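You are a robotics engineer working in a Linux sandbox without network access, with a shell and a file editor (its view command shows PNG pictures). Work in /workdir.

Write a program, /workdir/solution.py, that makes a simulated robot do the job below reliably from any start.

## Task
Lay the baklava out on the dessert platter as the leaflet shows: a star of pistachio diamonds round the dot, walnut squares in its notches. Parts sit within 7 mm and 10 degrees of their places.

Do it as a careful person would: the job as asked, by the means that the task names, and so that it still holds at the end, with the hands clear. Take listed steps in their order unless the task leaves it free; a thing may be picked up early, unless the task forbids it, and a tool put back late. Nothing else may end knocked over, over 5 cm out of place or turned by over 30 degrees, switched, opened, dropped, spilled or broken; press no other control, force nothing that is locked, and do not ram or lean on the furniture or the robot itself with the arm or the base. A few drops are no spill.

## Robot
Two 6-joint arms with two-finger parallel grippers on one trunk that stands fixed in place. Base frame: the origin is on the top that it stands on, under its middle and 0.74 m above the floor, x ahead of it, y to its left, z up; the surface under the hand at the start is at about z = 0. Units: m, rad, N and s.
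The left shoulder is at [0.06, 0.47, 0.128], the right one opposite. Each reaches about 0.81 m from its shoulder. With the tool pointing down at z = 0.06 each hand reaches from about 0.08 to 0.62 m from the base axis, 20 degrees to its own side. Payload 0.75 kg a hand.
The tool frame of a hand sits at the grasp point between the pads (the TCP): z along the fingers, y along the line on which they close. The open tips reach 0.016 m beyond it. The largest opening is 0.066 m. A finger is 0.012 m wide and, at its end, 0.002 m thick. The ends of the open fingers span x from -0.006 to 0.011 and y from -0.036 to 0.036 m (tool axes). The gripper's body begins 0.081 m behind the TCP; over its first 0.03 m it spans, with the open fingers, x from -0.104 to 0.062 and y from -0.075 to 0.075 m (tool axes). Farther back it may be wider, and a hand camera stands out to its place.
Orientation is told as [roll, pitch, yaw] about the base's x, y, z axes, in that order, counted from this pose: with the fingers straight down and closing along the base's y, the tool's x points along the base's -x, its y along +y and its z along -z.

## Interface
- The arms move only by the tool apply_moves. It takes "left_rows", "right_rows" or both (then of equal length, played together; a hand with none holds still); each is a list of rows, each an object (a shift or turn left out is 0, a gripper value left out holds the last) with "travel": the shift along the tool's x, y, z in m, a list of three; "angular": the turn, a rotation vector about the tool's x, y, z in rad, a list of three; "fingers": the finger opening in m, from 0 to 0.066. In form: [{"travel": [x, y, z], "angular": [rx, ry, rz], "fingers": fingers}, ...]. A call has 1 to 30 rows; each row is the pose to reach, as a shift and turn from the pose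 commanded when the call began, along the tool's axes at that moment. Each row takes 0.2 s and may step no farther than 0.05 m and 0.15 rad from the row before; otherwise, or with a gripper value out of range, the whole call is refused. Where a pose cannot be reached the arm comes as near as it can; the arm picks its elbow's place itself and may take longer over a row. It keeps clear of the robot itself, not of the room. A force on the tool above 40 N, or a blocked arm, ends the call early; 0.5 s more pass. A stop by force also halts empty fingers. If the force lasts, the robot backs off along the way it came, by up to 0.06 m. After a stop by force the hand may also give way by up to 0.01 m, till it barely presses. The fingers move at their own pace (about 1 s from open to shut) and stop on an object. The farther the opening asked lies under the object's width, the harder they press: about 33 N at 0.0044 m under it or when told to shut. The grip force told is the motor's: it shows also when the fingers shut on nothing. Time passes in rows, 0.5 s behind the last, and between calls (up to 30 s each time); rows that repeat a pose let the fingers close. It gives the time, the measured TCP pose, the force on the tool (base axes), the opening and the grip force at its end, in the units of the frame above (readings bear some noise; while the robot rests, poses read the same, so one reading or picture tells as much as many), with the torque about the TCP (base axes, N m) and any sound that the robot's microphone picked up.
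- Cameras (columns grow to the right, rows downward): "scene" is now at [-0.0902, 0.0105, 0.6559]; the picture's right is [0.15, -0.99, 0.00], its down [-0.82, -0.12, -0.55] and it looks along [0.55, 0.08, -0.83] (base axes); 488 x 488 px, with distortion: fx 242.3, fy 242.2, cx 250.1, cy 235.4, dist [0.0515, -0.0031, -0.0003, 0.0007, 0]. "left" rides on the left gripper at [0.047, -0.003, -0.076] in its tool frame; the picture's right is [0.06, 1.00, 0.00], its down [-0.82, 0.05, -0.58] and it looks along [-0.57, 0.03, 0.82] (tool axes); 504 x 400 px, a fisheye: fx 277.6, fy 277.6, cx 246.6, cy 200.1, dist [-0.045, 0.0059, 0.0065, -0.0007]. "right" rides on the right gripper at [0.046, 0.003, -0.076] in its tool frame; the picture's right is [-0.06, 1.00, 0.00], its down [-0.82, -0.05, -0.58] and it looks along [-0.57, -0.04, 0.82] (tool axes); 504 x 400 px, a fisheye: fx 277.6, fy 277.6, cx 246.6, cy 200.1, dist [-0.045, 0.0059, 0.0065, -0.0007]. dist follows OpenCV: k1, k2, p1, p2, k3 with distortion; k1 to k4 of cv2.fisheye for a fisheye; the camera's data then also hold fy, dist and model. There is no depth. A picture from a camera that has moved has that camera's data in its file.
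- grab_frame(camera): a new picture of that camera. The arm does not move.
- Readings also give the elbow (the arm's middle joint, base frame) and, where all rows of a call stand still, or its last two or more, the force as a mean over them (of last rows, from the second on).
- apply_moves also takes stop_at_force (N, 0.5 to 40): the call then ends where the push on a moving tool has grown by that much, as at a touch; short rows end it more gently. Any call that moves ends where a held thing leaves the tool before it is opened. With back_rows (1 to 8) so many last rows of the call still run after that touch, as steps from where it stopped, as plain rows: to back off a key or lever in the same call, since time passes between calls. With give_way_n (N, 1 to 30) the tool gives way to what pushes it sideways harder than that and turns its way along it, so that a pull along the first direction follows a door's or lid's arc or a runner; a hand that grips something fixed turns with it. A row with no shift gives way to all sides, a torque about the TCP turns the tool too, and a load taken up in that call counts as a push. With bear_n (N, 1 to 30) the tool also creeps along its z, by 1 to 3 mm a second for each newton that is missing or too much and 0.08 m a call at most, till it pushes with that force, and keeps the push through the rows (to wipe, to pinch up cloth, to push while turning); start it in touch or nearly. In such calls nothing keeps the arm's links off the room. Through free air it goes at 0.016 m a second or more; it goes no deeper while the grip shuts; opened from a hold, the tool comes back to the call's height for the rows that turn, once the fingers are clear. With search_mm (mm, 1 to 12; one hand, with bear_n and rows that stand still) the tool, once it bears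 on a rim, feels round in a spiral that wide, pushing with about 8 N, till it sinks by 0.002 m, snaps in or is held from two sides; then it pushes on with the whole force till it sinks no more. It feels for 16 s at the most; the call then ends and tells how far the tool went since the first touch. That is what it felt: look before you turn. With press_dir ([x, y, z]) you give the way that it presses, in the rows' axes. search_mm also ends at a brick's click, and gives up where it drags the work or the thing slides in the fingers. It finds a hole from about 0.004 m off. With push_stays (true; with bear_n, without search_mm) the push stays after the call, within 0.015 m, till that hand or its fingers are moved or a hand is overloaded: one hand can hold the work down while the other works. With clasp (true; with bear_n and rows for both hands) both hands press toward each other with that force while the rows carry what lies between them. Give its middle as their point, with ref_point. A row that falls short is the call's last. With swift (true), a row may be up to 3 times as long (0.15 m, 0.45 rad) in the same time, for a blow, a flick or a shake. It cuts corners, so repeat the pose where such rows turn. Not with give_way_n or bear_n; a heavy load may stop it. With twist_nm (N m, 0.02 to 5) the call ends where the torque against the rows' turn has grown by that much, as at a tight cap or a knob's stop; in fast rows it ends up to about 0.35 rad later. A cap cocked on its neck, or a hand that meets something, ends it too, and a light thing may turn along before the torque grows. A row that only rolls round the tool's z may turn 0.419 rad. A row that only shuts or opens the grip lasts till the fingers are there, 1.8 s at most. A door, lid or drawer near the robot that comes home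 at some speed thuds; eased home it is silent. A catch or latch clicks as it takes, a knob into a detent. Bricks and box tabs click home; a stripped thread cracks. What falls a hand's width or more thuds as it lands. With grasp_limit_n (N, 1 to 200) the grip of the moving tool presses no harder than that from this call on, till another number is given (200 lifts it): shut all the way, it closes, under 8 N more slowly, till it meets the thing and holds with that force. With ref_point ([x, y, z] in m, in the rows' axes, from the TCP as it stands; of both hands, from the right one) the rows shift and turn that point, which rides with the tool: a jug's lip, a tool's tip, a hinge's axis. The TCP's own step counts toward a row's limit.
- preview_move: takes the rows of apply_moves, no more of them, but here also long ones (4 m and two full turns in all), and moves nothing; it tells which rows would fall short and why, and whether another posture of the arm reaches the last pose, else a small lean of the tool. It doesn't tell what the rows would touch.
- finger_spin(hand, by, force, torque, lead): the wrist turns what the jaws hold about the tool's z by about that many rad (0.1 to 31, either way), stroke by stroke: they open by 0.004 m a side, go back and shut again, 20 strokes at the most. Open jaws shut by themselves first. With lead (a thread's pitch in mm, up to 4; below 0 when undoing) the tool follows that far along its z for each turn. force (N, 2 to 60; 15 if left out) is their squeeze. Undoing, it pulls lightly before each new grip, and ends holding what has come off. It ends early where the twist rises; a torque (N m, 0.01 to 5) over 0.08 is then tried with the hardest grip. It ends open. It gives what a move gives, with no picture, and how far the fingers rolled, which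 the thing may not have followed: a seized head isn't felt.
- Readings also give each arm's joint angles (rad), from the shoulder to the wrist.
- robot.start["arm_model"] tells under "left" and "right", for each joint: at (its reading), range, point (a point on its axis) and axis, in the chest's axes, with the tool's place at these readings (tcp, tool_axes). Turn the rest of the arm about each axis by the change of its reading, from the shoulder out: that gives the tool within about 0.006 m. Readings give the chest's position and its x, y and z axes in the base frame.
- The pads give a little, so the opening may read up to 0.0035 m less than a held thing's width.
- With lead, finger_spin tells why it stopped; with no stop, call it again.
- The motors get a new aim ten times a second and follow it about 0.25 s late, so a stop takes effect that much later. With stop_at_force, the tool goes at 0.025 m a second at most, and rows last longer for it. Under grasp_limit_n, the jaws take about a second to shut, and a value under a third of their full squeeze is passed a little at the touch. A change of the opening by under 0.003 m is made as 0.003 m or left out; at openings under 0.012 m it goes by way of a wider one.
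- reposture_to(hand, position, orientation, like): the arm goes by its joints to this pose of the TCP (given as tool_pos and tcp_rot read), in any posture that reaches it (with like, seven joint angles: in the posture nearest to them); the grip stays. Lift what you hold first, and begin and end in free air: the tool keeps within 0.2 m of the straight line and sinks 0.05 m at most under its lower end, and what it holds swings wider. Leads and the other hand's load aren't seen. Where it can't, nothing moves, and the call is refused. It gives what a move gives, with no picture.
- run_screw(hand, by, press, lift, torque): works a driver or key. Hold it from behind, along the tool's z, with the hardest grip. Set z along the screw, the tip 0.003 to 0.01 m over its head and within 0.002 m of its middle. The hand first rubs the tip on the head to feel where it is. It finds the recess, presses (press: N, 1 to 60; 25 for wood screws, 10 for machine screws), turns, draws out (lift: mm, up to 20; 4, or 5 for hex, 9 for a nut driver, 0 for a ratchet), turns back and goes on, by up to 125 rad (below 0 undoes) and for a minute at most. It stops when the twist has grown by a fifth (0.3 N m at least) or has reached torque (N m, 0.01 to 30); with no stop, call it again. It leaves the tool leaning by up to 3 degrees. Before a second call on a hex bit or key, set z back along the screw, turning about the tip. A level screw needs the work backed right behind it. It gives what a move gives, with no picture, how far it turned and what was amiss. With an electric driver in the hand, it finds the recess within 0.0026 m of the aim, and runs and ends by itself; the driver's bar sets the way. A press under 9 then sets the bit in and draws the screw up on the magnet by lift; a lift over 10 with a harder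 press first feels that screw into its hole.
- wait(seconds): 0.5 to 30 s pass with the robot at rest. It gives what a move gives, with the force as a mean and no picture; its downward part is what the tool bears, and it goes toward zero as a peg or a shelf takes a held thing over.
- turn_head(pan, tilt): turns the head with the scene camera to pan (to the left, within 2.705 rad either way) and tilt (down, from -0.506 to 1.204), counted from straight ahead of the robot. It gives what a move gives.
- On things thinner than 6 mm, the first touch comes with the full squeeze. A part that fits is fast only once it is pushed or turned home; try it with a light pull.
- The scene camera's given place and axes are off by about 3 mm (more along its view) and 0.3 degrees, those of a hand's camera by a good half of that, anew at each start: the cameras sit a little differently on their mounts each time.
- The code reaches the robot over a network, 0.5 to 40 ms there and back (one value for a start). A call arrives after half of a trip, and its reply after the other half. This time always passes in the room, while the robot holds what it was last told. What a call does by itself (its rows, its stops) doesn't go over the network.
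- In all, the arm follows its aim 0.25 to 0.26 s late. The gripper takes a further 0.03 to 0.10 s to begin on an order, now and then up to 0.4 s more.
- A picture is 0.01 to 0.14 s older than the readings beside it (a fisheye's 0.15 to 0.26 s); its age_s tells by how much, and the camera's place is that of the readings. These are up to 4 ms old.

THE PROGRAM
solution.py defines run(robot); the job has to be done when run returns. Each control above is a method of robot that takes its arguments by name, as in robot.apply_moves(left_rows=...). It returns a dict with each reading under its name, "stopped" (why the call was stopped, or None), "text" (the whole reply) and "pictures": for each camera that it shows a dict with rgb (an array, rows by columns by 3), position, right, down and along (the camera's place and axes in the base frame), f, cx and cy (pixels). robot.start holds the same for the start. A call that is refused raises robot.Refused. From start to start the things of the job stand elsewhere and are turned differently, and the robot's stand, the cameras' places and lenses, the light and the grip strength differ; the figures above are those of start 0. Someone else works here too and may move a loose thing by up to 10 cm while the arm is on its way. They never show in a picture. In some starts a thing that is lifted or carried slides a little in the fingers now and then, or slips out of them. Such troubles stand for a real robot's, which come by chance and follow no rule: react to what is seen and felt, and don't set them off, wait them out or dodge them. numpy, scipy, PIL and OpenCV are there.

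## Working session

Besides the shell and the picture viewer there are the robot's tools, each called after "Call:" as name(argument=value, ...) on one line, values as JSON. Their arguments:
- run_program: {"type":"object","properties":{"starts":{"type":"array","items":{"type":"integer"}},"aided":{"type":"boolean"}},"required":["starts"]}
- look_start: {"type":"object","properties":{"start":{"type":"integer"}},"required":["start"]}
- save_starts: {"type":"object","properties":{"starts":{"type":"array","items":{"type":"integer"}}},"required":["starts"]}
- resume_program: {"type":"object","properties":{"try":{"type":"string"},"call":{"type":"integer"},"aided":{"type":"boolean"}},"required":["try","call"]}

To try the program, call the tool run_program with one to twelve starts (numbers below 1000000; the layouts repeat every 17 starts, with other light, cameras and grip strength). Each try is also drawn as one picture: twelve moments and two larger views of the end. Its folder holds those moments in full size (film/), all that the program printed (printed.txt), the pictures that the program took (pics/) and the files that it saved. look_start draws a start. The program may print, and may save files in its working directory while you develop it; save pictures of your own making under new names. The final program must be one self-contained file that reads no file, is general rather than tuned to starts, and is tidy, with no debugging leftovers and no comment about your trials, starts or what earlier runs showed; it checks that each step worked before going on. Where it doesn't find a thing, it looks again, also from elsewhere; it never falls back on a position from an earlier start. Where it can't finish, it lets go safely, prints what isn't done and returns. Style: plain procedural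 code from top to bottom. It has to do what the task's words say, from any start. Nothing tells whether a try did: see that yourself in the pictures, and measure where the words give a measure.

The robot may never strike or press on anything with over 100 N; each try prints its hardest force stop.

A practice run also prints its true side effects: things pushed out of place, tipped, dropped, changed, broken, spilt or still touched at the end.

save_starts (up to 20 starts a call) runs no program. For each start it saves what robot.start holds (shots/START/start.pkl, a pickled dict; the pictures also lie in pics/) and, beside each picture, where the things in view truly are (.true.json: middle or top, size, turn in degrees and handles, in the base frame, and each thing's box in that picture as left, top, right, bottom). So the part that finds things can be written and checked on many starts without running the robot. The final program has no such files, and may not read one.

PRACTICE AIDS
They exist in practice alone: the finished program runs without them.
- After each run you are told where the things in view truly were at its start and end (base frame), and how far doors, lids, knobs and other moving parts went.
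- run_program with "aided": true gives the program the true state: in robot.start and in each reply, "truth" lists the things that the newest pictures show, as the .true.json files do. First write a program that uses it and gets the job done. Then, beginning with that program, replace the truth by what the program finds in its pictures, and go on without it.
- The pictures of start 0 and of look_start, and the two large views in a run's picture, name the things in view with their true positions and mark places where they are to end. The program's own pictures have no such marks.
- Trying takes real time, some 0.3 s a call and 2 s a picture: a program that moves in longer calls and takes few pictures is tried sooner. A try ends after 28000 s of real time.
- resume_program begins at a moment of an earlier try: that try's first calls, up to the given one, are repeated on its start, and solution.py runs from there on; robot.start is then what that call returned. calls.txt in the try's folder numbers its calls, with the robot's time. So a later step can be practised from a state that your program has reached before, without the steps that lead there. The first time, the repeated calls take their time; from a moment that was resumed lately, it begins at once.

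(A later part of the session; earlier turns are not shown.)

Call:
run_program(starts=[48,51,53,60,63,66,65,54,56,55,62,58], aided=false)

```text
start 48: the program ran to its end; ended at 846 s after 472 calls; force stops 0; side effects: none; picture: runs/027_start48/film.png
truly, at the start (base frame, m): dessert platter middle [0.396, 0.052, 0.008], turned -90.0 degrees; pistachio baklava middle [0.237, 0.421, 0.018], turned -94.0 degrees; pistachio baklava middle [0.227, 0.316, 0.018], turned -95.0 degrees; pistachio baklava middle [0.308, 0.417, 0.018], turned -98.0 degrees; pistachio baklava middle [0.303, 0.308, 0.018], turned -97.0 degrees; pistachio baklava middle [0.386, 0.412, 0.018], turned -90.0 degrees; pistachio baklava middle [0.376, 0.303, 0.018], turned -94.0 degrees; pistachio baklava middle [0.456, 0.406, 0.018], turned -93.0 degrees; pistachio baklava middle [0.452, 0.3, 0.018], turned -98.0 degrees; walnut baklava middle [0.157, -0.182, 0.018], turned -94.0 degrees; walnut baklava middle [0.155, -0.265, 0.018], turned -96.0 degrees; walnut baklava middle [0.228, -0.184, 0.018], turned -91.0 degrees; walnut baklava middle [0.227, -0.265, 0.018], turned -93.0 degrees; walnut baklava middle [0.303, -0.186, 0.018], turned -95.0 degrees; walnut baklava middle [0.302, -0.268, 0.018], turned -88.0 degrees; walnut baklava middle [0.377, -0.185, 0.018], turned -88.0 degrees
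truly, at the end (base frame, m): dessert platter middle [0.396, 0.052, 0.008], turned -90.0 degrees; pistachio baklava middle [0.364, 0.084, 0.022], turned -45.0 degrees; pistachio baklava middle [0.427, 0.021, 0.022], turned 135.0 degrees; pistachio baklava middle [0.426, 0.082, 0.022], turned -135.0 degrees; pistachio baklava middle [0.439, 0.052, 0.022], turned 1.0 degrees; pistachio baklava middle [0.395, 0.095, 0.022], turned -90.0 degrees; pistachio baklava middle [0.396, 0.006, 0.022], turned -90.0 degrees; pistachio baklava middle [0.365, 0.02, 0.022], turned -135.0 degrees; pistachio baklava middle [0.351, 0.052, 0.022], turned -179.0 degrees; walnut baklava middle [0.469, 0.023, 0.022], turned -158.0 degrees; walnut baklava middle [0.364, -0.024, 0.022], turned -157.0 degrees; walnut baklava middle [0.468, 0.083, 0.022], turned -114.0 degrees; walnut baklava middle [0.319, 0.082, 0.022], turned -156.0 degrees; walnut baklava middle [0.426, -0.024, 0.022], turned -112.0 degrees; walnut baklava middle [0.362, 0.128, 0.022], turned 68.0 degrees; walnut baklava middle [0.321, 0.019, 0.022], turned -23.0 degrees
Done: all 16 pieces lie in their places.
calls 472 pics 162 sim 846.1 cpu 127 stops []
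n=16 unclear 0 yaw 2.6 p135:3.8/0 p180:4.0/1 p1:0.8/1 p225:2.5/2 p270:2.1/0 p315:2.2/2 p44:1.8/1 p91:1.7/0 w113:4.8/0 w158:4.4/1 w203:3.6/1 w22:0.5/1 w247:2.8/0 w291:4.0/1 w338:0.7/1 w68:2.9/1

start 51: the program ran to its end; ended at 792 s after 456 calls; force stops 0; side effects: none; picture: runs/027_start51/film.png
truly, at the start (base frame, m): dessert platter middle [0.293, 0.056, 0.008], turned 4.0 degrees; pistachio baklava middle [0.273, 0.431, 0.018], turned -91.0 degrees; pistachio baklava middle [0.268, 0.326, 0.018], turned -92.0 degrees; pistachio baklava middle [0.344, 0.432, 0.018], turned -96.0 degrees; pistachio baklava middle [0.345, 0.322, 0.018], turned -94.0 degrees; pistachio baklava middle [0.422, 0.43, 0.018], turned -87.0 degrees; pistachio baklava middle [0.418, 0.321, 0.018], turned -91.0 degrees; pistachio baklava middle [0.492, 0.427, 0.018], turned -91.0 degrees; pistachio baklava middle [0.494, 0.321, 0.018], turned -96.0 degrees; walnut baklava middle [0.179, -0.181, 0.018], turned -101.0 degrees; walnut baklava middle [0.166, -0.263, 0.018], turned -103.0 degrees; walnut baklava middle [0.248, -0.192, 0.018], turned -98.0 degrees; walnut baklava middle [0.237, -0.272, 0.018], turned -100.0 degrees; walnut baklava middle [0.323, -0.203, 0.018], turned -102.0 degrees; walnut baklava middle [0.311, -0.284, 0.018], turned -96.0 degrees; walnut baklava middle [0.396, -0.212, 0.018], turned -96.0 degrees
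truly, at the end (base frame, m): dessert platter middle [0.293, 0.056, 0.008], turned 4.0 degrees; pistachio baklava middle [0.325, 0.026, 0.022], turned 139.0 degrees; pistachio baklava middle [0.335, 0.059, 0.022], turned 4.0 degrees; pistachio baklava middle [0.29, 0.1, 0.022], turned -87.0 degrees; pistachio baklava middle [0.295, 0.014, 0.022], turned -87.0 degrees; pistachio baklava middle [0.258, 0.085, 0.022], turned 139.0 degrees; pistachio baklava middle [0.248, 0.053, 0.022], turned -176.0 degrees; pistachio baklava middle [0.322, 0.09, 0.022], turned -132.0 degrees; pistachio baklava middle [0.264, 0.025, 0.022], turned -132.0 degrees; walnut baklava middle [0.366, 0.09, 0.022], turned -20.0 degrees; walnut baklava middle [0.27, -0.019, 0.022], turned -154.0 degrees; walnut baklava middle [0.258, 0.128, 0.022], turned -19.0 degrees; walnut baklava middle [0.319, 0.134, 0.022], turned -64.0 degrees; walnut baklava middle [0.22, 0.02, 0.022], turned -109.0 degrees; walnut baklava middle [0.218, 0.081, 0.022], turned 24.0 degrees; walnut baklava middle [0.328, -0.018, 0.022], turned -110.0 degrees
Done: all 16 pieces lie in their places.
calls 456 pics 158 sim 792.2 cpu 116 stops []
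n=16 unclear 0 yaw 2.5 p137:2.3/0 p179:1.9/0 p224:1.0/1 p269:1.2/0 p315:1.5/1 p359:1.9/1 p47:3.1/0 p90:1.4/0 w112:1.0/1 w159:2.6/2 w203:2.8/0 w22:2.5/2 w249:2.4/0 w292:3.1/0 w339:3.4/2 w68:2.6/1

start 53: the program ran to its end; ended at 841 s after 497 calls; force stops 0; side effects: none; picture: runs/027_start53/film.png
truly, at the start (base frame, m): dessert platter middle [0.397, -0.046, 0.008], turned -90.0 degrees; pistachio baklava middle [0.25, 0.354, 0.018], turned -101.0 degrees; pistachio baklava middle [0.227, 0.251, 0.018], turned -102.0 degrees; pistachio baklava middle [0.32, 0.342, 0.018], turned -106.0 degrees; pistachio baklava middle [0.301, 0.234, 0.018], turned -104.0 degrees; pistachio baklava middle [0.396, 0.327, 0.018], turned -97.0 degrees; pistachio baklava middle [0.373, 0.22, 0.018], turned -101.0 degrees; pistachio baklava middle [0.465, 0.312, 0.018], turned -101.0 degrees; pistachio baklava middle [0.448, 0.208, 0.018], turned -106.0 degrees; walnut baklava middle [0.266, -0.352, 0.018], turned -75.0 degrees; walnut baklava middle [0.291, -0.432, 0.018], turned -77.0 degrees; walnut baklava middle [0.333, -0.331, 0.018], turned -72.0 degrees; walnut baklava middle [0.359, -0.408, 0.018], turned -74.0 degrees; walnut baklava middle [0.405, -0.309, 0.018], turned -76.0 degrees; walnut baklava middle [0.431, -0.387, 0.018], turned -69.0 degrees; walnut baklava middle [0.475, -0.284, 0.018], turned -69.0 degrees
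truly, at the end (base frame, m): dessert platter middle [0.397, -0.046, 0.008], turned -90.0 degrees; pistachio baklava middle [0.367, -0.014, 0.022], turned 136.0 degrees; pistachio baklava middle [0.428, -0.077, 0.022], turned -43.0 degrees; pistachio baklava middle [0.428, -0.016, 0.022], turned -134.0 degrees; pistachio baklava middle [0.439, -0.046, 0.022], turned -180.0 degrees; pistachio baklava middle [0.366, -0.077, 0.022], turned -133.0 degrees; pistachio baklava middle [0.396, -0.091, 0.022], turned -89.0 degrees; pistachio baklava middle [0.396, -0.002, 0.022], turned -90.0 degrees; pistachio baklava middle [0.354, -0.047, 0.022], turned -180.0 degrees; walnut baklava middle [0.428, -0.122, 0.022], turned -21.0 degrees; walnut baklava middle [0.364, -0.12, 0.022], turned -68.0 degrees; walnut baklava middle [0.322, -0.079, 0.022], turned -22.0 degrees; walnut baklava middle [0.47, -0.077, 0.022], turned -66.0 degrees; walnut baklava middle [0.469, -0.017, 0.022], turned -22.0 degrees; walnut baklava middle [0.321, -0.015, 0.022], turned -68.0 degrees; walnut baklava middle [0.365, 0.027, 0.022], turned -23.0 degrees
Done: all 16 pieces lie in their places.
calls 497 pics 169 sim 841.4 cpu 121 stops []
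n=16 unclear 0 yaw 0.5 p135:0.1/0 p180:0.2/0 p225:2.6/2 p267:2.9/2 p315:0.3/2 p359:1.0/1 p45:0.6/0 p91:0.6/0 w113:0.5/3 w158:3.7/0 w204:3.5/0 w21:3.0/1 w246:3.5/1 w291:3.4/1 w337:1.2/1 w67:1.8/1

start 60: the program ran to its end; ended at 622 s after 383 calls; force stops 0; side effects: none; picture: runs/027_start60/film.png
truly, at the start (base frame, m): dessert platter middle [0.295, -0.01, 0.008], turned 90.0 degrees; pistachio baklava middle [0.241, 0.375, 0.018], turned -101.0 degrees; pistachio baklava middle [0.217, 0.272, 0.018], turned -102.0 degrees; pistachio baklava middle [0.311, 0.363, 0.018], turned -106.0 degrees; pistachio baklava middle [0.292, 0.255, 0.018], turned -104.0 degrees; pistachio baklava middle [0.387, 0.348, 0.018], turned -97.0 degrees; pistachio baklava middle [0.364, 0.241, 0.018], turned -101.0 degrees; pistachio baklava middle [0.456, 0.334, 0.018], turned -101.0 degrees; pistachio baklava middle [0.439, 0.229, 0.018], turned -105.0 degrees; walnut baklava middle [0.2, -0.239, 0.018], turned -95.0 degrees; walnut baklava middle [0.197, -0.322, 0.018], turned -97.0 degrees; walnut baklava middle [0.271, -0.242, 0.018], turned -92.0 degrees; walnut baklava middle [0.268, -0.324, 0.018], turned -94.0 degrees; walnut baklava middle [0.346, -0.246, 0.018], turned -96.0 degrees; walnut baklava middle [0.343, -0.328, 0.018], turned -89.0 degrees; walnut baklava middle [0.42, -0.247, 0.018], turned -89.0 degrees
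truly, at the end (base frame, m): dessert platter middle [0.295, -0.01, 0.008], turned 90.0 degrees; pistachio baklava middle [0.326, 0.023, 0.022], turned -135.0 degrees; pistachio baklava middle [0.325, -0.04, 0.022], turned -45.0 degrees; pistachio baklava middle [0.264, -0.041, 0.022], turned 44.0 degrees; pistachio baklava middle [0.339, -0.008, 0.022], turned 180.0 degrees; pistachio baklava middle [0.296, 0.034, 0.022], turned -90.0 degrees; pistachio baklava middle [0.294, -0.054, 0.022], turned -91.0 degrees; pistachio baklava middle [0.262, 0.023, 0.022], turned 135.0 degrees; pistachio baklava middle [0.251, -0.01, 0.022], turned -180.0 degrees; walnut baklava middle [0.368, 0.019, 0.022], turned -113.0 degrees; walnut baklava middle [0.263, -0.084, 0.022], turned -156.0 degrees; walnut baklava middle [0.263, 0.063, 0.022], turned -113.0 degrees; walnut baklava middle [0.22, -0.042, 0.022], turned -24.0 degrees; walnut baklava middle [0.327, -0.085, 0.022], turned -110.0 degrees; walnut baklava middle [0.325, 0.064, 0.022], turned -69.0 degrees; walnut baklava middle [0.221, 0.021, 0.022], turned 21.0 degrees
Done: all 16 pieces lie in their places.
calls 383 pics 132 sim 622.1 cpu 93 stops [(270, 'stopped in row 10 (right hand): the held')]
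n=16 unclear 0 yaw 0.7 p137:2.0/1 p180:1.2/1 p1:1.0/1 p226:1.8/1 p269:3.0/2 p316:1.2/1 p47:3.6/2 p89:1.1/0 w115:3.6/0 w158:0.7/2 w204:3.5/1 w21:3.1/1 w247:2.7/1 w293:3.4/3 w336:2.4/1 w67:2.0/1

start 63: the program ran to its end; ended at 905 s after 510 calls; force stops 0; side effects: none; picture: runs/027_start63/film.png
truly, at the start (base frame, m): dessert platter middle [0.36, -0.047, 0.008], turned -89.0 degrees; pistachio baklava middle [0.2, 0.321, 0.018], turned -90.0 degrees; pistachio baklava middle [0.197, 0.215, 0.018], turned -91.0 degrees; pistachio baklava middle [0.271, 0.322, 0.018], turned -94.0 degrees; pistachio baklava middle [0.274, 0.212, 0.018], turned -93.0 degrees; pistachio baklava middle [0.349, 0.322, 0.018], turned -86.0 degrees; pistachio baklava middle [0.347, 0.213, 0.018], turned -90.0 degrees; pistachio baklava middle [0.419, 0.321, 0.018], turned -89.0 degrees; pistachio baklava middle [0.422, 0.216, 0.018], turned -94.0 degrees; walnut baklava middle [0.233, -0.343, 0.018], turned -77.0 degrees; walnut baklava middle [0.255, -0.424, 0.018], turned -79.0 degrees; walnut baklava middle [0.301, -0.324, 0.018], turned -74.0 degrees; walnut baklava middle [0.323, -0.403, 0.018], turned -76.0 degrees; walnut baklava middle [0.373, -0.304, 0.018], turned -78.0 degrees; walnut baklava middle [0.396, -0.383, 0.018], turned -71.0 degrees; walnut baklava middle [0.444, -0.282, 0.018], turned -71.0 degrees
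truly, at the end (base frame, m): dessert platter middle [0.36, -0.047, 0.008], turned -89.0 degrees; pistachio baklava middle [0.329, -0.016, 0.022], turned 136.0 degrees; pistachio baklava middle [0.318, -0.045, 0.022], turned 180.0 degrees; pistachio baklava middle [0.389, -0.014, 0.022], turned 45.0 degrees; pistachio baklava middle [0.402, -0.047, 0.022], turned -179.0 degrees; pistachio baklava middle [0.359, -0.004, 0.022], turned -89.0 degrees; pistachio baklava middle [0.36, -0.091, 0.022], turned -88.0 degrees; pistachio baklava middle [0.33, -0.078, 0.022], turned -135.0 degrees; pistachio baklava middle [0.392, -0.077, 0.022], turned -43.0 degrees; walnut baklava middle [0.388, 0.028, 0.022], turned -67.0 degrees; walnut baklava middle [0.434, -0.076, 0.022], turned -66.0 degrees; walnut baklava middle [0.327, 0.026, 0.022], turned -22.0 degrees; walnut baklava middle [0.283, -0.018, 0.022], turned -66.0 degrees; walnut baklava middle [0.332, -0.118, 0.022], turned -66.0 degrees; walnut baklava middle [0.391, -0.121, 0.022], turned -20.0 degrees; walnut baklava middle [0.435, -0.016, 0.022], turned -21.0 degrees
Done: all 16 pieces lie in their places.
calls 510 pics 173 sim 905.4 cpu 135 stops [(310, 'stopped in row 12 (right hand): the held')]
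n=16 unclear 0 yaw 0.5 p135:0.3/0 p176:2.8/1 p225:1.9/1 p270:0.6/2 p316:1.4/2 p358:1.6/1 p48:3.3/2 p90:0.2/0 w114:2.4/0 w158:4.0/1 w203:2.4/0 w21:2.1/0 w247:1.9/0 w292:2.8/1 w337:1.3/2 w69:2.3/0

start 66: the program ran to its end; ended at 724 s after 421 calls; force stops 0; side effects: none; picture: runs/027_start66/film.png
truly, at the start (base frame, m): dessert platter middle [0.366, 0.007, 0.008], turned 179.0 degrees; pistachio baklava middle [0.235, 0.358, 0.018], turned -80.0 degrees; pistachio baklava middle [0.249, 0.253, 0.018], turned -81.0 degrees; pistachio baklava middle [0.304, 0.371, 0.018], turned -85.0 degrees; pistachio baklava middle [0.325, 0.263, 0.018], turned -83.0 degrees; pistachio baklava middle [0.381, 0.384, 0.018], turned -76.0 degrees; pistachio baklava middle [0.397, 0.276, 0.018], turned -80.0 degrees; pistachio baklava middle [0.45, 0.395, 0.018], turned -80.0 degrees; pistachio baklava middle [0.471, 0.291, 0.018], turned -85.0 degrees; walnut baklava middle [0.208, -0.225, 0.018], turned -96.0 degrees; walnut baklava middle [0.203, -0.308, 0.018], turned -98.0 degrees; walnut baklava middle [0.279, -0.229, 0.018], turned -94.0 degrees; walnut baklava middle [0.274, -0.311, 0.018], turned -95.0 degrees; walnut baklava middle [0.354, -0.235, 0.018], turned -97.0 degrees; walnut baklava middle [0.349, -0.316, 0.018], turned -91.0 degrees; walnut baklava middle [0.428, -0.237, 0.018], turned -91.0 degrees
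truly, at the end (base frame, m): dessert platter middle [0.366, 0.007, 0.008], turned 179.0 degrees; pistachio baklava middle [0.335, -0.024, 0.022], turned -136.0 degrees; pistachio baklava middle [0.411, 0.006, 0.022], turned -180.0 degrees; pistachio baklava middle [0.398, -0.025, 0.022], turned -46.0 degrees; pistachio baklava middle [0.365, -0.038, 0.022], turned -91.0 degrees; pistachio baklava middle [0.335, 0.037, 0.022], turned -47.0 degrees; pistachio baklava middle [0.321, 0.008, 0.022], turned 0.0 degrees; pistachio baklava middle [0.398, 0.036, 0.022], turned 43.0 degrees; pistachio baklava middle [0.367, 0.052, 0.022], turned -91.0 degrees; walnut baklava middle [0.441, -0.024, 0.022], turned 22.0 degrees; walnut baklava middle [0.334, -0.067, 0.022], turned -159.0 degrees; walnut baklava middle [0.441, 0.036, 0.022], turned -113.0 degrees; walnut baklava middle [0.291, 0.041, 0.022], turned -158.0 degrees; walnut baklava middle [0.336, 0.083, 0.022], turned -114.0 degrees; walnut baklava middle [0.395, -0.07, 0.022], turned -23.0 degrees; walnut baklava middle [0.29, -0.025, 0.022], turned -24.0 degrees
Done: all 16 pieces lie in their places.
calls 421 pics 145 sim 724.3 cpu 108 stops []
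n=16 unclear 0 yaw 0.4 p138:2.2/1 p180:2.9/0 p225:1.0/1 p269:1.5/1 p315:2.3/0 p359:2.0/1 p44:1.4/1 p90:2.3/0 w113:3.4/0 w157:3.6/1 w203:3.4/0 w22:3.6/0 w247:2.1/0 w292:3.3/0 w339:2.8/1 w68:1.8/0

start 65: the program ran to its end; ended at 892 s after 522 calls; force stops 0; side effects: none; picture: runs/027_start65/film.png
truly, at the start (base frame, m): dessert platter middle [0.396, 0.052, 0.008], turned -90.0 degrees; pistachio baklava middle [0.237, 0.421, 0.018], turned -94.0 degrees; pistachio baklava middle [0.227, 0.316, 0.018], turned -95.0 degrees; pistachio baklava middle [0.308, 0.418, 0.018], turned -98.0 degrees; pistachio baklava middle [0.303, 0.308, 0.018], turned -97.0 degrees; pistachio baklava middle [0.386, 0.412, 0.018], turned -90.0 degrees; pistachio baklava middle [0.376, 0.303, 0.018], turned -94.0 degrees; pistachio baklava middle [0.456, 0.406, 0.018], turned -93.0 degrees; pistachio baklava middle [0.452, 0.301, 0.018], turned -98.0 degrees; walnut baklava middle [0.157, -0.182, 0.018], turned -94.0 degrees; walnut baklava middle [0.155, -0.265, 0.018], turned -96.0 degrees; walnut baklava middle [0.228, -0.184, 0.018], turned -91.0 degrees; walnut baklava middle [0.227, -0.265, 0.018], turned -93.0 degrees; walnut baklava middle [0.303, -0.186, 0.018], turned -95.0 degrees; walnut baklava middle [0.302, -0.268, 0.018], turned -88.0 degrees; walnut baklava middle [0.377, -0.185, 0.018], turned -88.0 degrees
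truly, at the end (base frame, m): dessert platter middle [0.396, 0.052, 0.008], turned -90.0 degrees; pistachio baklava middle [0.368, 0.086, 0.022], turned -45.0 degrees; pistachio baklava middle [0.428, 0.02, 0.022], turned 135.0 degrees; pistachio baklava middle [0.426, 0.084, 0.022], turned -135.0 degrees; pistachio baklava middle [0.437, 0.053, 0.022], turned 0.0 degrees; pistachio baklava middle [0.396, 0.097, 0.022], turned -89.0 degrees; pistachio baklava middle [0.397, 0.007, 0.022], turned -90.0 degrees; pistachio baklava middle [0.365, 0.021, 0.022], turned -135.0 degrees; pistachio baklava middle [0.351, 0.052, 0.022], turned -180.0 degrees; walnut baklava middle [0.425, 0.128, 0.022], turned -158.0 degrees; walnut baklava middle [0.364, -0.024, 0.022], turned -157.0 degrees; walnut baklava middle [0.468, 0.083, 0.022], turned -112.0 degrees; walnut baklava middle [0.469, 0.026, 0.022], turned -159.0 degrees; walnut baklava middle [0.32, 0.081, 0.022], turned -157.0 degrees; walnut baklava middle [0.364, 0.126, 0.022], turned -23.0 degrees; walnut baklava middle [0.321, 0.02, 0.022], turned -24.0 degrees
Done: all 16 pieces lie in their places.
calls 522 pics 177 sim 892.5 cpu 127 stops [(320, 'stopped in row 10 (right hand): the held')]
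n=16 unclear 0 yaw 2.7 p130:4.3/0 p179:3.0/0 p223:1.6/1 p269:0.6/1 p2:1.8/1 p315:2.5/2 p47:3.0/1 p91:4.7/2 w113:2.6/1 w158:2.7/0 w203:2.5/2 w23:0.7/1 w247:3.3/0 w292:3.8/2 w340:3.1/2 w69:3.5/1

start 54: the program ran to its end; ended at 864 s after 513 calls; force stops 0; side effects: none; picture: runs/027_start54/film.png
truly, at the start (base frame, m): dessert platter middle [0.346, 0.103, 0.008], turned -93.0 degrees; pistachio baklava middle [0.269, 0.486, 0.018], turned -89.0 degrees; pistachio baklava middle [0.266, 0.381, 0.018], turned -91.0 degrees; pistachio baklava middle [0.34, 0.488, 0.018], turned -94.0 degrees; pistachio baklava middle [0.343, 0.379, 0.018], turned -92.0 degrees; pistachio baklava middle [0.417, 0.489, 0.018], turned -86.0 degrees; pistachio baklava middle [0.416, 0.38, 0.018], turned -90.0 degrees; pistachio baklava middle [0.488, 0.488, 0.018], turned -89.0 degrees; pistachio baklava middle [0.492, 0.383, 0.018], turned -94.0 degrees; walnut baklava middle [0.2, -0.191, 0.018], turned -81.0 degrees; walnut baklava middle [0.218, -0.273, 0.018], turned -83.0 degrees; walnut baklava middle [0.269, -0.177, 0.018], turned -78.0 degrees; walnut baklava middle [0.287, -0.256, 0.018], turned -80.0 degrees; walnut baklava middle [0.343, -0.161, 0.018], turned -81.0 degrees; walnut baklava middle [0.36, -0.241, 0.018], turned -75.0 degrees; walnut baklava middle [0.414, -0.143, 0.018], turned -75.0 degrees
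truly, at the end (base frame, m): dessert platter middle [0.346, 0.103, 0.008], turned -93.0 degrees; pistachio baklava middle [0.317, 0.136, 0.022], turned 132.0 degrees; pistachio baklava middle [0.379, 0.132, 0.022], turned -139.0 degrees; pistachio baklava middle [0.347, 0.147, 0.022], turned -94.0 degrees; pistachio baklava middle [0.345, 0.06, 0.022], turned -95.0 degrees; pistachio baklava middle [0.313, 0.074, 0.022], turned -139.0 degrees; pistachio baklava middle [0.301, 0.106, 0.022], turned 177.0 degrees; pistachio baklava middle [0.376, 0.071, 0.022], turned 131.0 degrees; pistachio baklava middle [0.389, 0.101, 0.022], turned 176.0 degrees; walnut baklava middle [0.273, 0.14, 0.022], turned 108.0 degrees; walnut baklava middle [0.31, 0.03, 0.022], turned -71.0 degrees; walnut baklava middle [0.319, 0.179, 0.022], turned -27.0 degrees; walnut baklava middle [0.419, 0.066, 0.022], turned -71.0 degrees; walnut baklava middle [0.42, 0.129, 0.022], turned -27.0 degrees; walnut baklava middle [0.381, 0.177, 0.022], turned -72.0 degrees; walnut baklava middle [0.27, 0.078, 0.022], turned -29.0 degrees
Done: all 16 pieces lie in their places.
calls 513 pics 171 sim 863.7 cpu 118 stops []
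n=16 unclear 0 yaw -4.4 p135:2.8/0 p181:2.8/0 p1:1.3/1 p225:2.3/2 p271:0.5/2 p316:1.8/1 p45:0.5/1 p94:3.2/0 w113:1.9/1 w157:3.4/1 w202:2.0/3 w22:1.9/0 w248:2.4/0 w292:2.3/0 w337:2.7/1 w69:3.5/1

start 56: the program ran to its end; ended at 1004 s after 561 calls; force stops 0; side effects: none; picture: runs/027_start56/film.png
truly, at the start (base frame, m): dessert platter middle [0.391, 0.106, 0.008], turned -90.0 degrees; pistachio baklava middle [0.286, 0.473, 0.018], turned -86.0 degrees; pistachio baklava middle [0.289, 0.368, 0.018], turned -88.0 degrees; pistachio baklava middle [0.357, 0.479, 0.018], turned -91.0 degrees; pistachio baklava middle [0.366, 0.369, 0.018], turned -89.0 degrees; pistachio baklava middle [0.434, 0.484, 0.018], turned -83.0 degrees; pistachio baklava middle [0.439, 0.374, 0.018], turned -87.0 degrees; pistachio baklava middle [0.505, 0.487, 0.018], turned -86.0 degrees; pistachio baklava middle [0.514, 0.381, 0.018], turned -91.0 degrees; walnut baklava middle [0.28, -0.147, 0.018], turned -104.0 degrees; walnut baklava middle [0.263, -0.229, 0.018], turned -106.0 degrees; walnut baklava middle [0.349, -0.162, 0.018], turned -102.0 degrees; walnut baklava middle [0.333, -0.242, 0.018], turned -103.0 degrees; walnut baklava middle [0.423, -0.177, 0.018], turned -105.0 degrees; walnut baklava middle [0.406, -0.258, 0.018], turned -99.0 degrees; walnut baklava middle [0.495, -0.19, 0.018], turned -99.0 degrees
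truly, at the end (base frame, m): dessert platter middle [0.391, 0.106, 0.008], turned -90.0 degrees; pistachio baklava middle [0.423, 0.137, 0.022], turned -136.0 degrees; pistachio baklava middle [0.435, 0.106, 0.022], turned 0.0 degrees; pistachio baklava middle [0.421, 0.074, 0.022], turned 135.0 degrees; pistachio baklava middle [0.346, 0.106, 0.022], turned -180.0 degrees; pistachio baklava middle [0.36, 0.075, 0.022], turned -135.0 degrees; pistachio baklava middle [0.39, 0.063, 0.022], turned -92.0 degrees; pistachio baklava middle [0.359, 0.138, 0.022], turned 135.0 degrees; pistachio baklava middle [0.391, 0.15, 0.022], turned -91.0 degrees; walnut baklava middle [0.465, 0.075, 0.022], turned -159.0 degrees; walnut baklava middle [0.318, 0.137, 0.022], turned -157.0 degrees; walnut baklava middle [0.359, 0.183, 0.022], turned -113.0 degrees; walnut baklava middle [0.466, 0.135, 0.022], turned -113.0 degrees; walnut baklava middle [0.317, 0.075, 0.022], turned -113.0 degrees; walnut baklava middle [0.422, 0.18, 0.022], turned -68.0 degrees; walnut baklava middle [0.421, 0.03, 0.022], turned -26.0 degrees
Done: all 16 pieces lie in their places.
calls 561 pics 190 sim 1003.8 cpu 150 stops [(145, 'stopped in row 2 (left hand): the held t'), (248, 'stopped in row 6 (right hand): the held '), (422, 'stopped in row 10 (right hand): the held'), (531, 'stopped in row 10 (right hand): the held')]
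n=16 unclear 0 yaw 0.6 p135:3.9/0 p181:3.3/1 p1:0.9/1 p225:1.4/0 p268:1.6/1 p314:2.5/0 p47:1.6/0 p89:1.8/0 w113:4.5/0 w157:1.2/1 w203:1.9/1 w22:1.6/0 w247:2.3/0 w291:2.7/3 w337:1.1/1 w68:1.7/1

start 55: the program ran to its end; ended at 941 s after 563 calls; force stops 0; side effects: none; picture: runs/027_start55/film.png
truly, at the start (base frame, m): dessert platter middle [0.335, -0.1, 0.008], turned -93.0 degrees; pistachio baklava middle [0.088, 0.255, 0.018], turned -91.0 degrees; pistachio baklava middle [0.083, 0.15, 0.018], turned -92.0 degrees; pistachio baklava middle [0.159, 0.256, 0.018], turned -96.0 degrees; pistachio baklava middle [0.159, 0.146, 0.018], turned -94.0 degrees; pistachio baklava middle [0.237, 0.254, 0.018], turned -87.0 degrees; pistachio baklava middle [0.232, 0.145, 0.018], turned -91.0 degrees; pistachio baklava middle [0.307, 0.252, 0.018], turned -91.0 degrees; pistachio baklava middle [0.308, 0.146, 0.018], turned -95.0 degrees; walnut baklava middle [0.223, -0.349, 0.018], turned -91.0 degrees; walnut baklava middle [0.226, -0.432, 0.018], turned -93.0 degrees; walnut baklava middle [0.294, -0.347, 0.018], turned -88.0 degrees; walnut baklava middle [0.297, -0.429, 0.018], turned -90.0 degrees; walnut baklava middle [0.369, -0.346, 0.018], turned -92.0 degrees; walnut baklava middle [0.372, -0.428, 0.018], turned -85.0 degrees; walnut baklava middle [0.443, -0.341, 0.018], turned -85.0 degrees
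truly, at the end (base frame, m): dessert platter middle [0.335, -0.1, 0.008], turned -93.0 degrees; pistachio baklava middle [0.312, -0.069, 0.022], turned -46.0 degrees; pistachio baklava middle [0.377, -0.103, 0.022], turned -3.0 degrees; pistachio baklava middle [0.369, -0.069, 0.022], turned -138.0 degrees; pistachio baklava middle [0.333, -0.144, 0.022], turned -93.0 degrees; pistachio baklava middle [0.303, -0.129, 0.022], turned -138.0 degrees; pistachio baklava middle [0.291, -0.1, 0.022], turned 178.0 degrees; pistachio baklava middle [0.363, -0.133, 0.022], turned 132.0 degrees; pistachio baklava middle [0.338, -0.056, 0.022], turned -91.0 degrees; walnut baklava middle [0.368, -0.026, 0.022], turned -71.0 degrees; walnut baklava middle [0.298, -0.173, 0.022], turned -69.0 degrees; walnut baklava middle [0.41, -0.073, 0.022], turned -25.0 degrees; walnut baklava middle [0.268, -0.064, 0.032], turned -70.0 degrees; walnut baklava middle [0.31, -0.024, 0.022], turned -25.0 degrees; walnut baklava middle [0.258, -0.129, 0.022], turned -26.0 degrees; walnut baklava middle [0.363, -0.178, 0.022], turned -24.0 degrees
Done: all 16 pieces lie in their places.
calls 563 pics 188 sim 940.8 cpu 137 stops [(256, 'stopped in row 6 (right hand): the held '), (419, 'stopped in row 9 (right hand): the held ')]
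n=16 unclear 0 yaw -1.6 p133:1.8/0 p182:2.1/2 p225:1.1/1 p270:1.5/1 p312:2.3/0 p358:2.0/0 p45:1.2/0 p89:1.0/2 w111:2.6/0 w155:3.5/1 w203:3.3/1 w22:1.5/0 w246:3.4/1 w292:3.4/1 w337:1.7/1 w68:2.8/1

start 62: the program ran to its end; ended at 849 s after 490 calls; force stops 0; side effects: none; picture: runs/027_start62/film.png
truly, at the start (base frame, m): dessert platter middle [0.411, -0.097, 0.008], turned -87.0 degrees; pistachio baklava middle [0.245, 0.301, 0.018], turned -99.0 degrees; pistachio baklava middle [0.225, 0.198, 0.018], turned -100.0 degrees; pistachio baklava middle [0.316, 0.292, 0.018], turned -104.0 degrees; pistachio baklava middle [0.3, 0.183, 0.018], turned -102.0 degrees; pistachio baklava middle [0.392, 0.279, 0.018], turned -95.0 degrees; pistachio baklava middle [0.373, 0.172, 0.018], turned -99.0 degrees; pistachio baklava middle [0.462, 0.267, 0.018], turned -99.0 degrees; pistachio baklava middle [0.448, 0.162, 0.018], turned -104.0 degrees; walnut baklava middle [0.27, -0.357, 0.018], turned -95.0 degrees; walnut baklava middle [0.266, -0.44, 0.018], turned -97.0 degrees; walnut baklava middle [0.34, -0.36, 0.018], turned -92.0 degrees; walnut baklava middle [0.337, -0.441, 0.018], turned -94.0 degrees; walnut baklava middle [0.415, -0.363, 0.018], turned -96.0 degrees; walnut baklava middle [0.412, -0.445, 0.018], turned -89.0 degrees; walnut baklava middle [0.489, -0.364, 0.018], turned -89.0 degrees
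truly, at the end (base frame, m): dessert platter middle [0.411, -0.097, 0.008], turned -87.0 degrees; pistachio baklava middle [0.38, -0.067, 0.022], turned -41.0 degrees; pistachio baklava middle [0.444, -0.125, 0.022], turned -40.0 degrees; pistachio baklava middle [0.44, -0.064, 0.022], turned 48.0 degrees; pistachio baklava middle [0.455, -0.093, 0.022], turned -177.0 degrees; pistachio baklava middle [0.381, -0.13, 0.022], turned -131.0 degrees; pistachio baklava middle [0.413, -0.142, 0.022], turned -87.0 degrees; pistachio baklava middle [0.409, -0.054, 0.022], turned -87.0 degrees; pistachio baklava middle [0.366, -0.099, 0.022], turned -177.0 degrees; walnut baklava middle [0.44, -0.02, 0.022], turned 116.0 degrees; walnut baklava middle [0.383, -0.174, 0.022], turned -66.0 degrees; walnut baklava middle [0.484, -0.065, 0.022], turned -20.0 degrees; walnut baklava middle [0.333, -0.071, 0.022], turned -65.0 degrees; walnut baklava middle [0.377, -0.026, 0.022], turned -20.0 degrees; walnut baklava middle [0.446, -0.17, 0.022], turned -20.0 degrees; walnut baklava middle [0.337, -0.133, 0.022], turned -19.0 degrees
Done: all 16 pieces lie in their places.
calls 490 pics 168 sim 849.1 cpu 122 stops []
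n=16 unclear 0 yaw 3.6 p134:0.4/0 p179:2.8/0 p225:1.9/1 p269:3.7/1 p317:1.1/2 p359:0.4/2 p45:0.4/1 p89:1.0/1 w112:0.8/0 w159:3.9/1 w203:3.4/0 w20:3.3/0 w247:3.3/1 w292:2.1/1 w338:1.0/0 w66:4.2/0

start 58: the program ran to its end; ended at 933 s after 509 calls; force stops 0; side effects: none; picture: runs/027_start58/film.png
truly, at the start (base frame, m): dessert platter middle [0.402, 0.059, 0.008], turned -89.0 degrees; pistachio baklava middle [0.259, 0.434, 0.018], turned -93.0 degrees; pistachio baklava middle [0.25, 0.329, 0.018], turned -95.0 degrees; pistachio baklava middle [0.33, 0.432, 0.018], turned -98.0 degrees; pistachio baklava middle [0.326, 0.322, 0.018], turned -96.0 degrees; pistachio baklava middle [0.407, 0.427, 0.018], turned -89.0 degrees; pistachio baklava middle [0.399, 0.318, 0.018], turned -94.0 degrees; pistachio baklava middle [0.478, 0.422, 0.018], turned -93.0 degrees; pistachio baklava middle [0.474, 0.316, 0.018], turned -98.0 degrees; walnut baklava middle [0.218, -0.196, 0.018], turned -98.0 degrees; walnut baklava middle [0.21, -0.279, 0.018], turned -100.0 degrees; walnut baklava middle [0.288, -0.202, 0.018], turned -95.0 degrees; walnut baklava middle [0.281, -0.284, 0.018], turned -97.0 degrees; walnut baklava middle [0.363, -0.21, 0.018], turned -99.0 degrees; walnut baklava middle [0.356, -0.292, 0.018], turned -92.0 degrees; walnut baklava middle [0.437, -0.214, 0.018], turned -92.0 degrees
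truly, at the end (base frame, m): dessert platter middle [0.402, 0.059, 0.008], turned -89.0 degrees; pistachio baklava middle [0.435, 0.092, 0.022], turned -135.0 degrees; pistachio baklava middle [0.37, 0.089, 0.022], turned -46.0 degrees; pistachio baklava middle [0.433, 0.029, 0.022], turned 136.0 degrees; pistachio baklava middle [0.403, 0.015, 0.022], turned -90.0 degrees; pistachio baklava middle [0.403, 0.103, 0.022], turned -90.0 degrees; pistachio baklava middle [0.445, 0.06, 0.022], turned -179.0 degrees; pistachio baklava middle [0.371, 0.03, 0.022], turned -136.0 degrees; pistachio baklava middle [0.357, 0.059, 0.022], turned -179.0 degrees; walnut baklava middle [0.475, 0.091, 0.022], turned 157.0 degrees; walnut baklava middle [0.371, -0.016, 0.022], turned -157.0 degrees; walnut baklava middle [0.369, 0.135, 0.022], turned 158.0 degrees; walnut baklava middle [0.477, 0.03, 0.022], turned -157.0 degrees; walnut baklava middle [0.435, -0.016, 0.022], turned -112.0 degrees; walnut baklava middle [0.328, 0.027, 0.022], turned -20.0 degrees; walnut baklava middle [0.431, 0.134, 0.022], turned 114.0 degrees
Done: all 16 pieces lie in their places.
calls 509 pics 174 sim 933.1 cpu 146 stops [(23, 'stopped in row 6 (left hand): the held t'), (133, 'stopped in row 8 (left hand): the held t')]
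n=16 unclear 0 yaw -1.8 p136:2.4/1 p180:3.4/1 p1:1.1/1 p223:1.8/1 p269:2.9/1 p314:0.9/0 p45:2.9/0 p90:1.3/0 w113:3.5/1 w158:2.0/0 w203:3.1/1 w23:0.8/1 w246:2.9/2 w293:2.3/1 w338:0.8/1 w68:2.1/0
```

```bash
cd /workdir; ls runs | tail -20; wc -l src/*.py; cat runs/027_start55/printed.txt | tail -40
```

```text
026_start40
026_start41
026_start42
026_start44
026_start45
026_start47
026_start48
026_start50
027_start48
027_start51
027_start53
027_start54
027_start55
027_start56
027_start58
027_start60
027_start62
027_start63
027_start65
027_start66
  178 src/a_base.py
  243 src/b_move.py
  368 src/c_see.py
  222 src/d_plan.py
  471 src/e_job.py
   75 src/z_dev.py
 1557 total
Done: all 16 pieces lie in their places.
calls 563 pics 188 sim 940.8 cpu 137 stops [(256, 'stopped in row 6 (right hand): the held '), (419, 'stopped in row 9 (right hand): the held ')]
n=16 unclear 0 yaw -1.6 p133:1.8/0 p182:2.1/2 p225:1.1/1 p270:1.5/1 p312:2.3/0 p358:2.0/0 p45:1.2/0 p89:1.0/2 w111:2.6/0 w155:3.5/1 w203:3.3/1 w22:1.5/0 w246:3.4/1 w292:3.4/1 w337:1.7/1 w68:2.8/1
```

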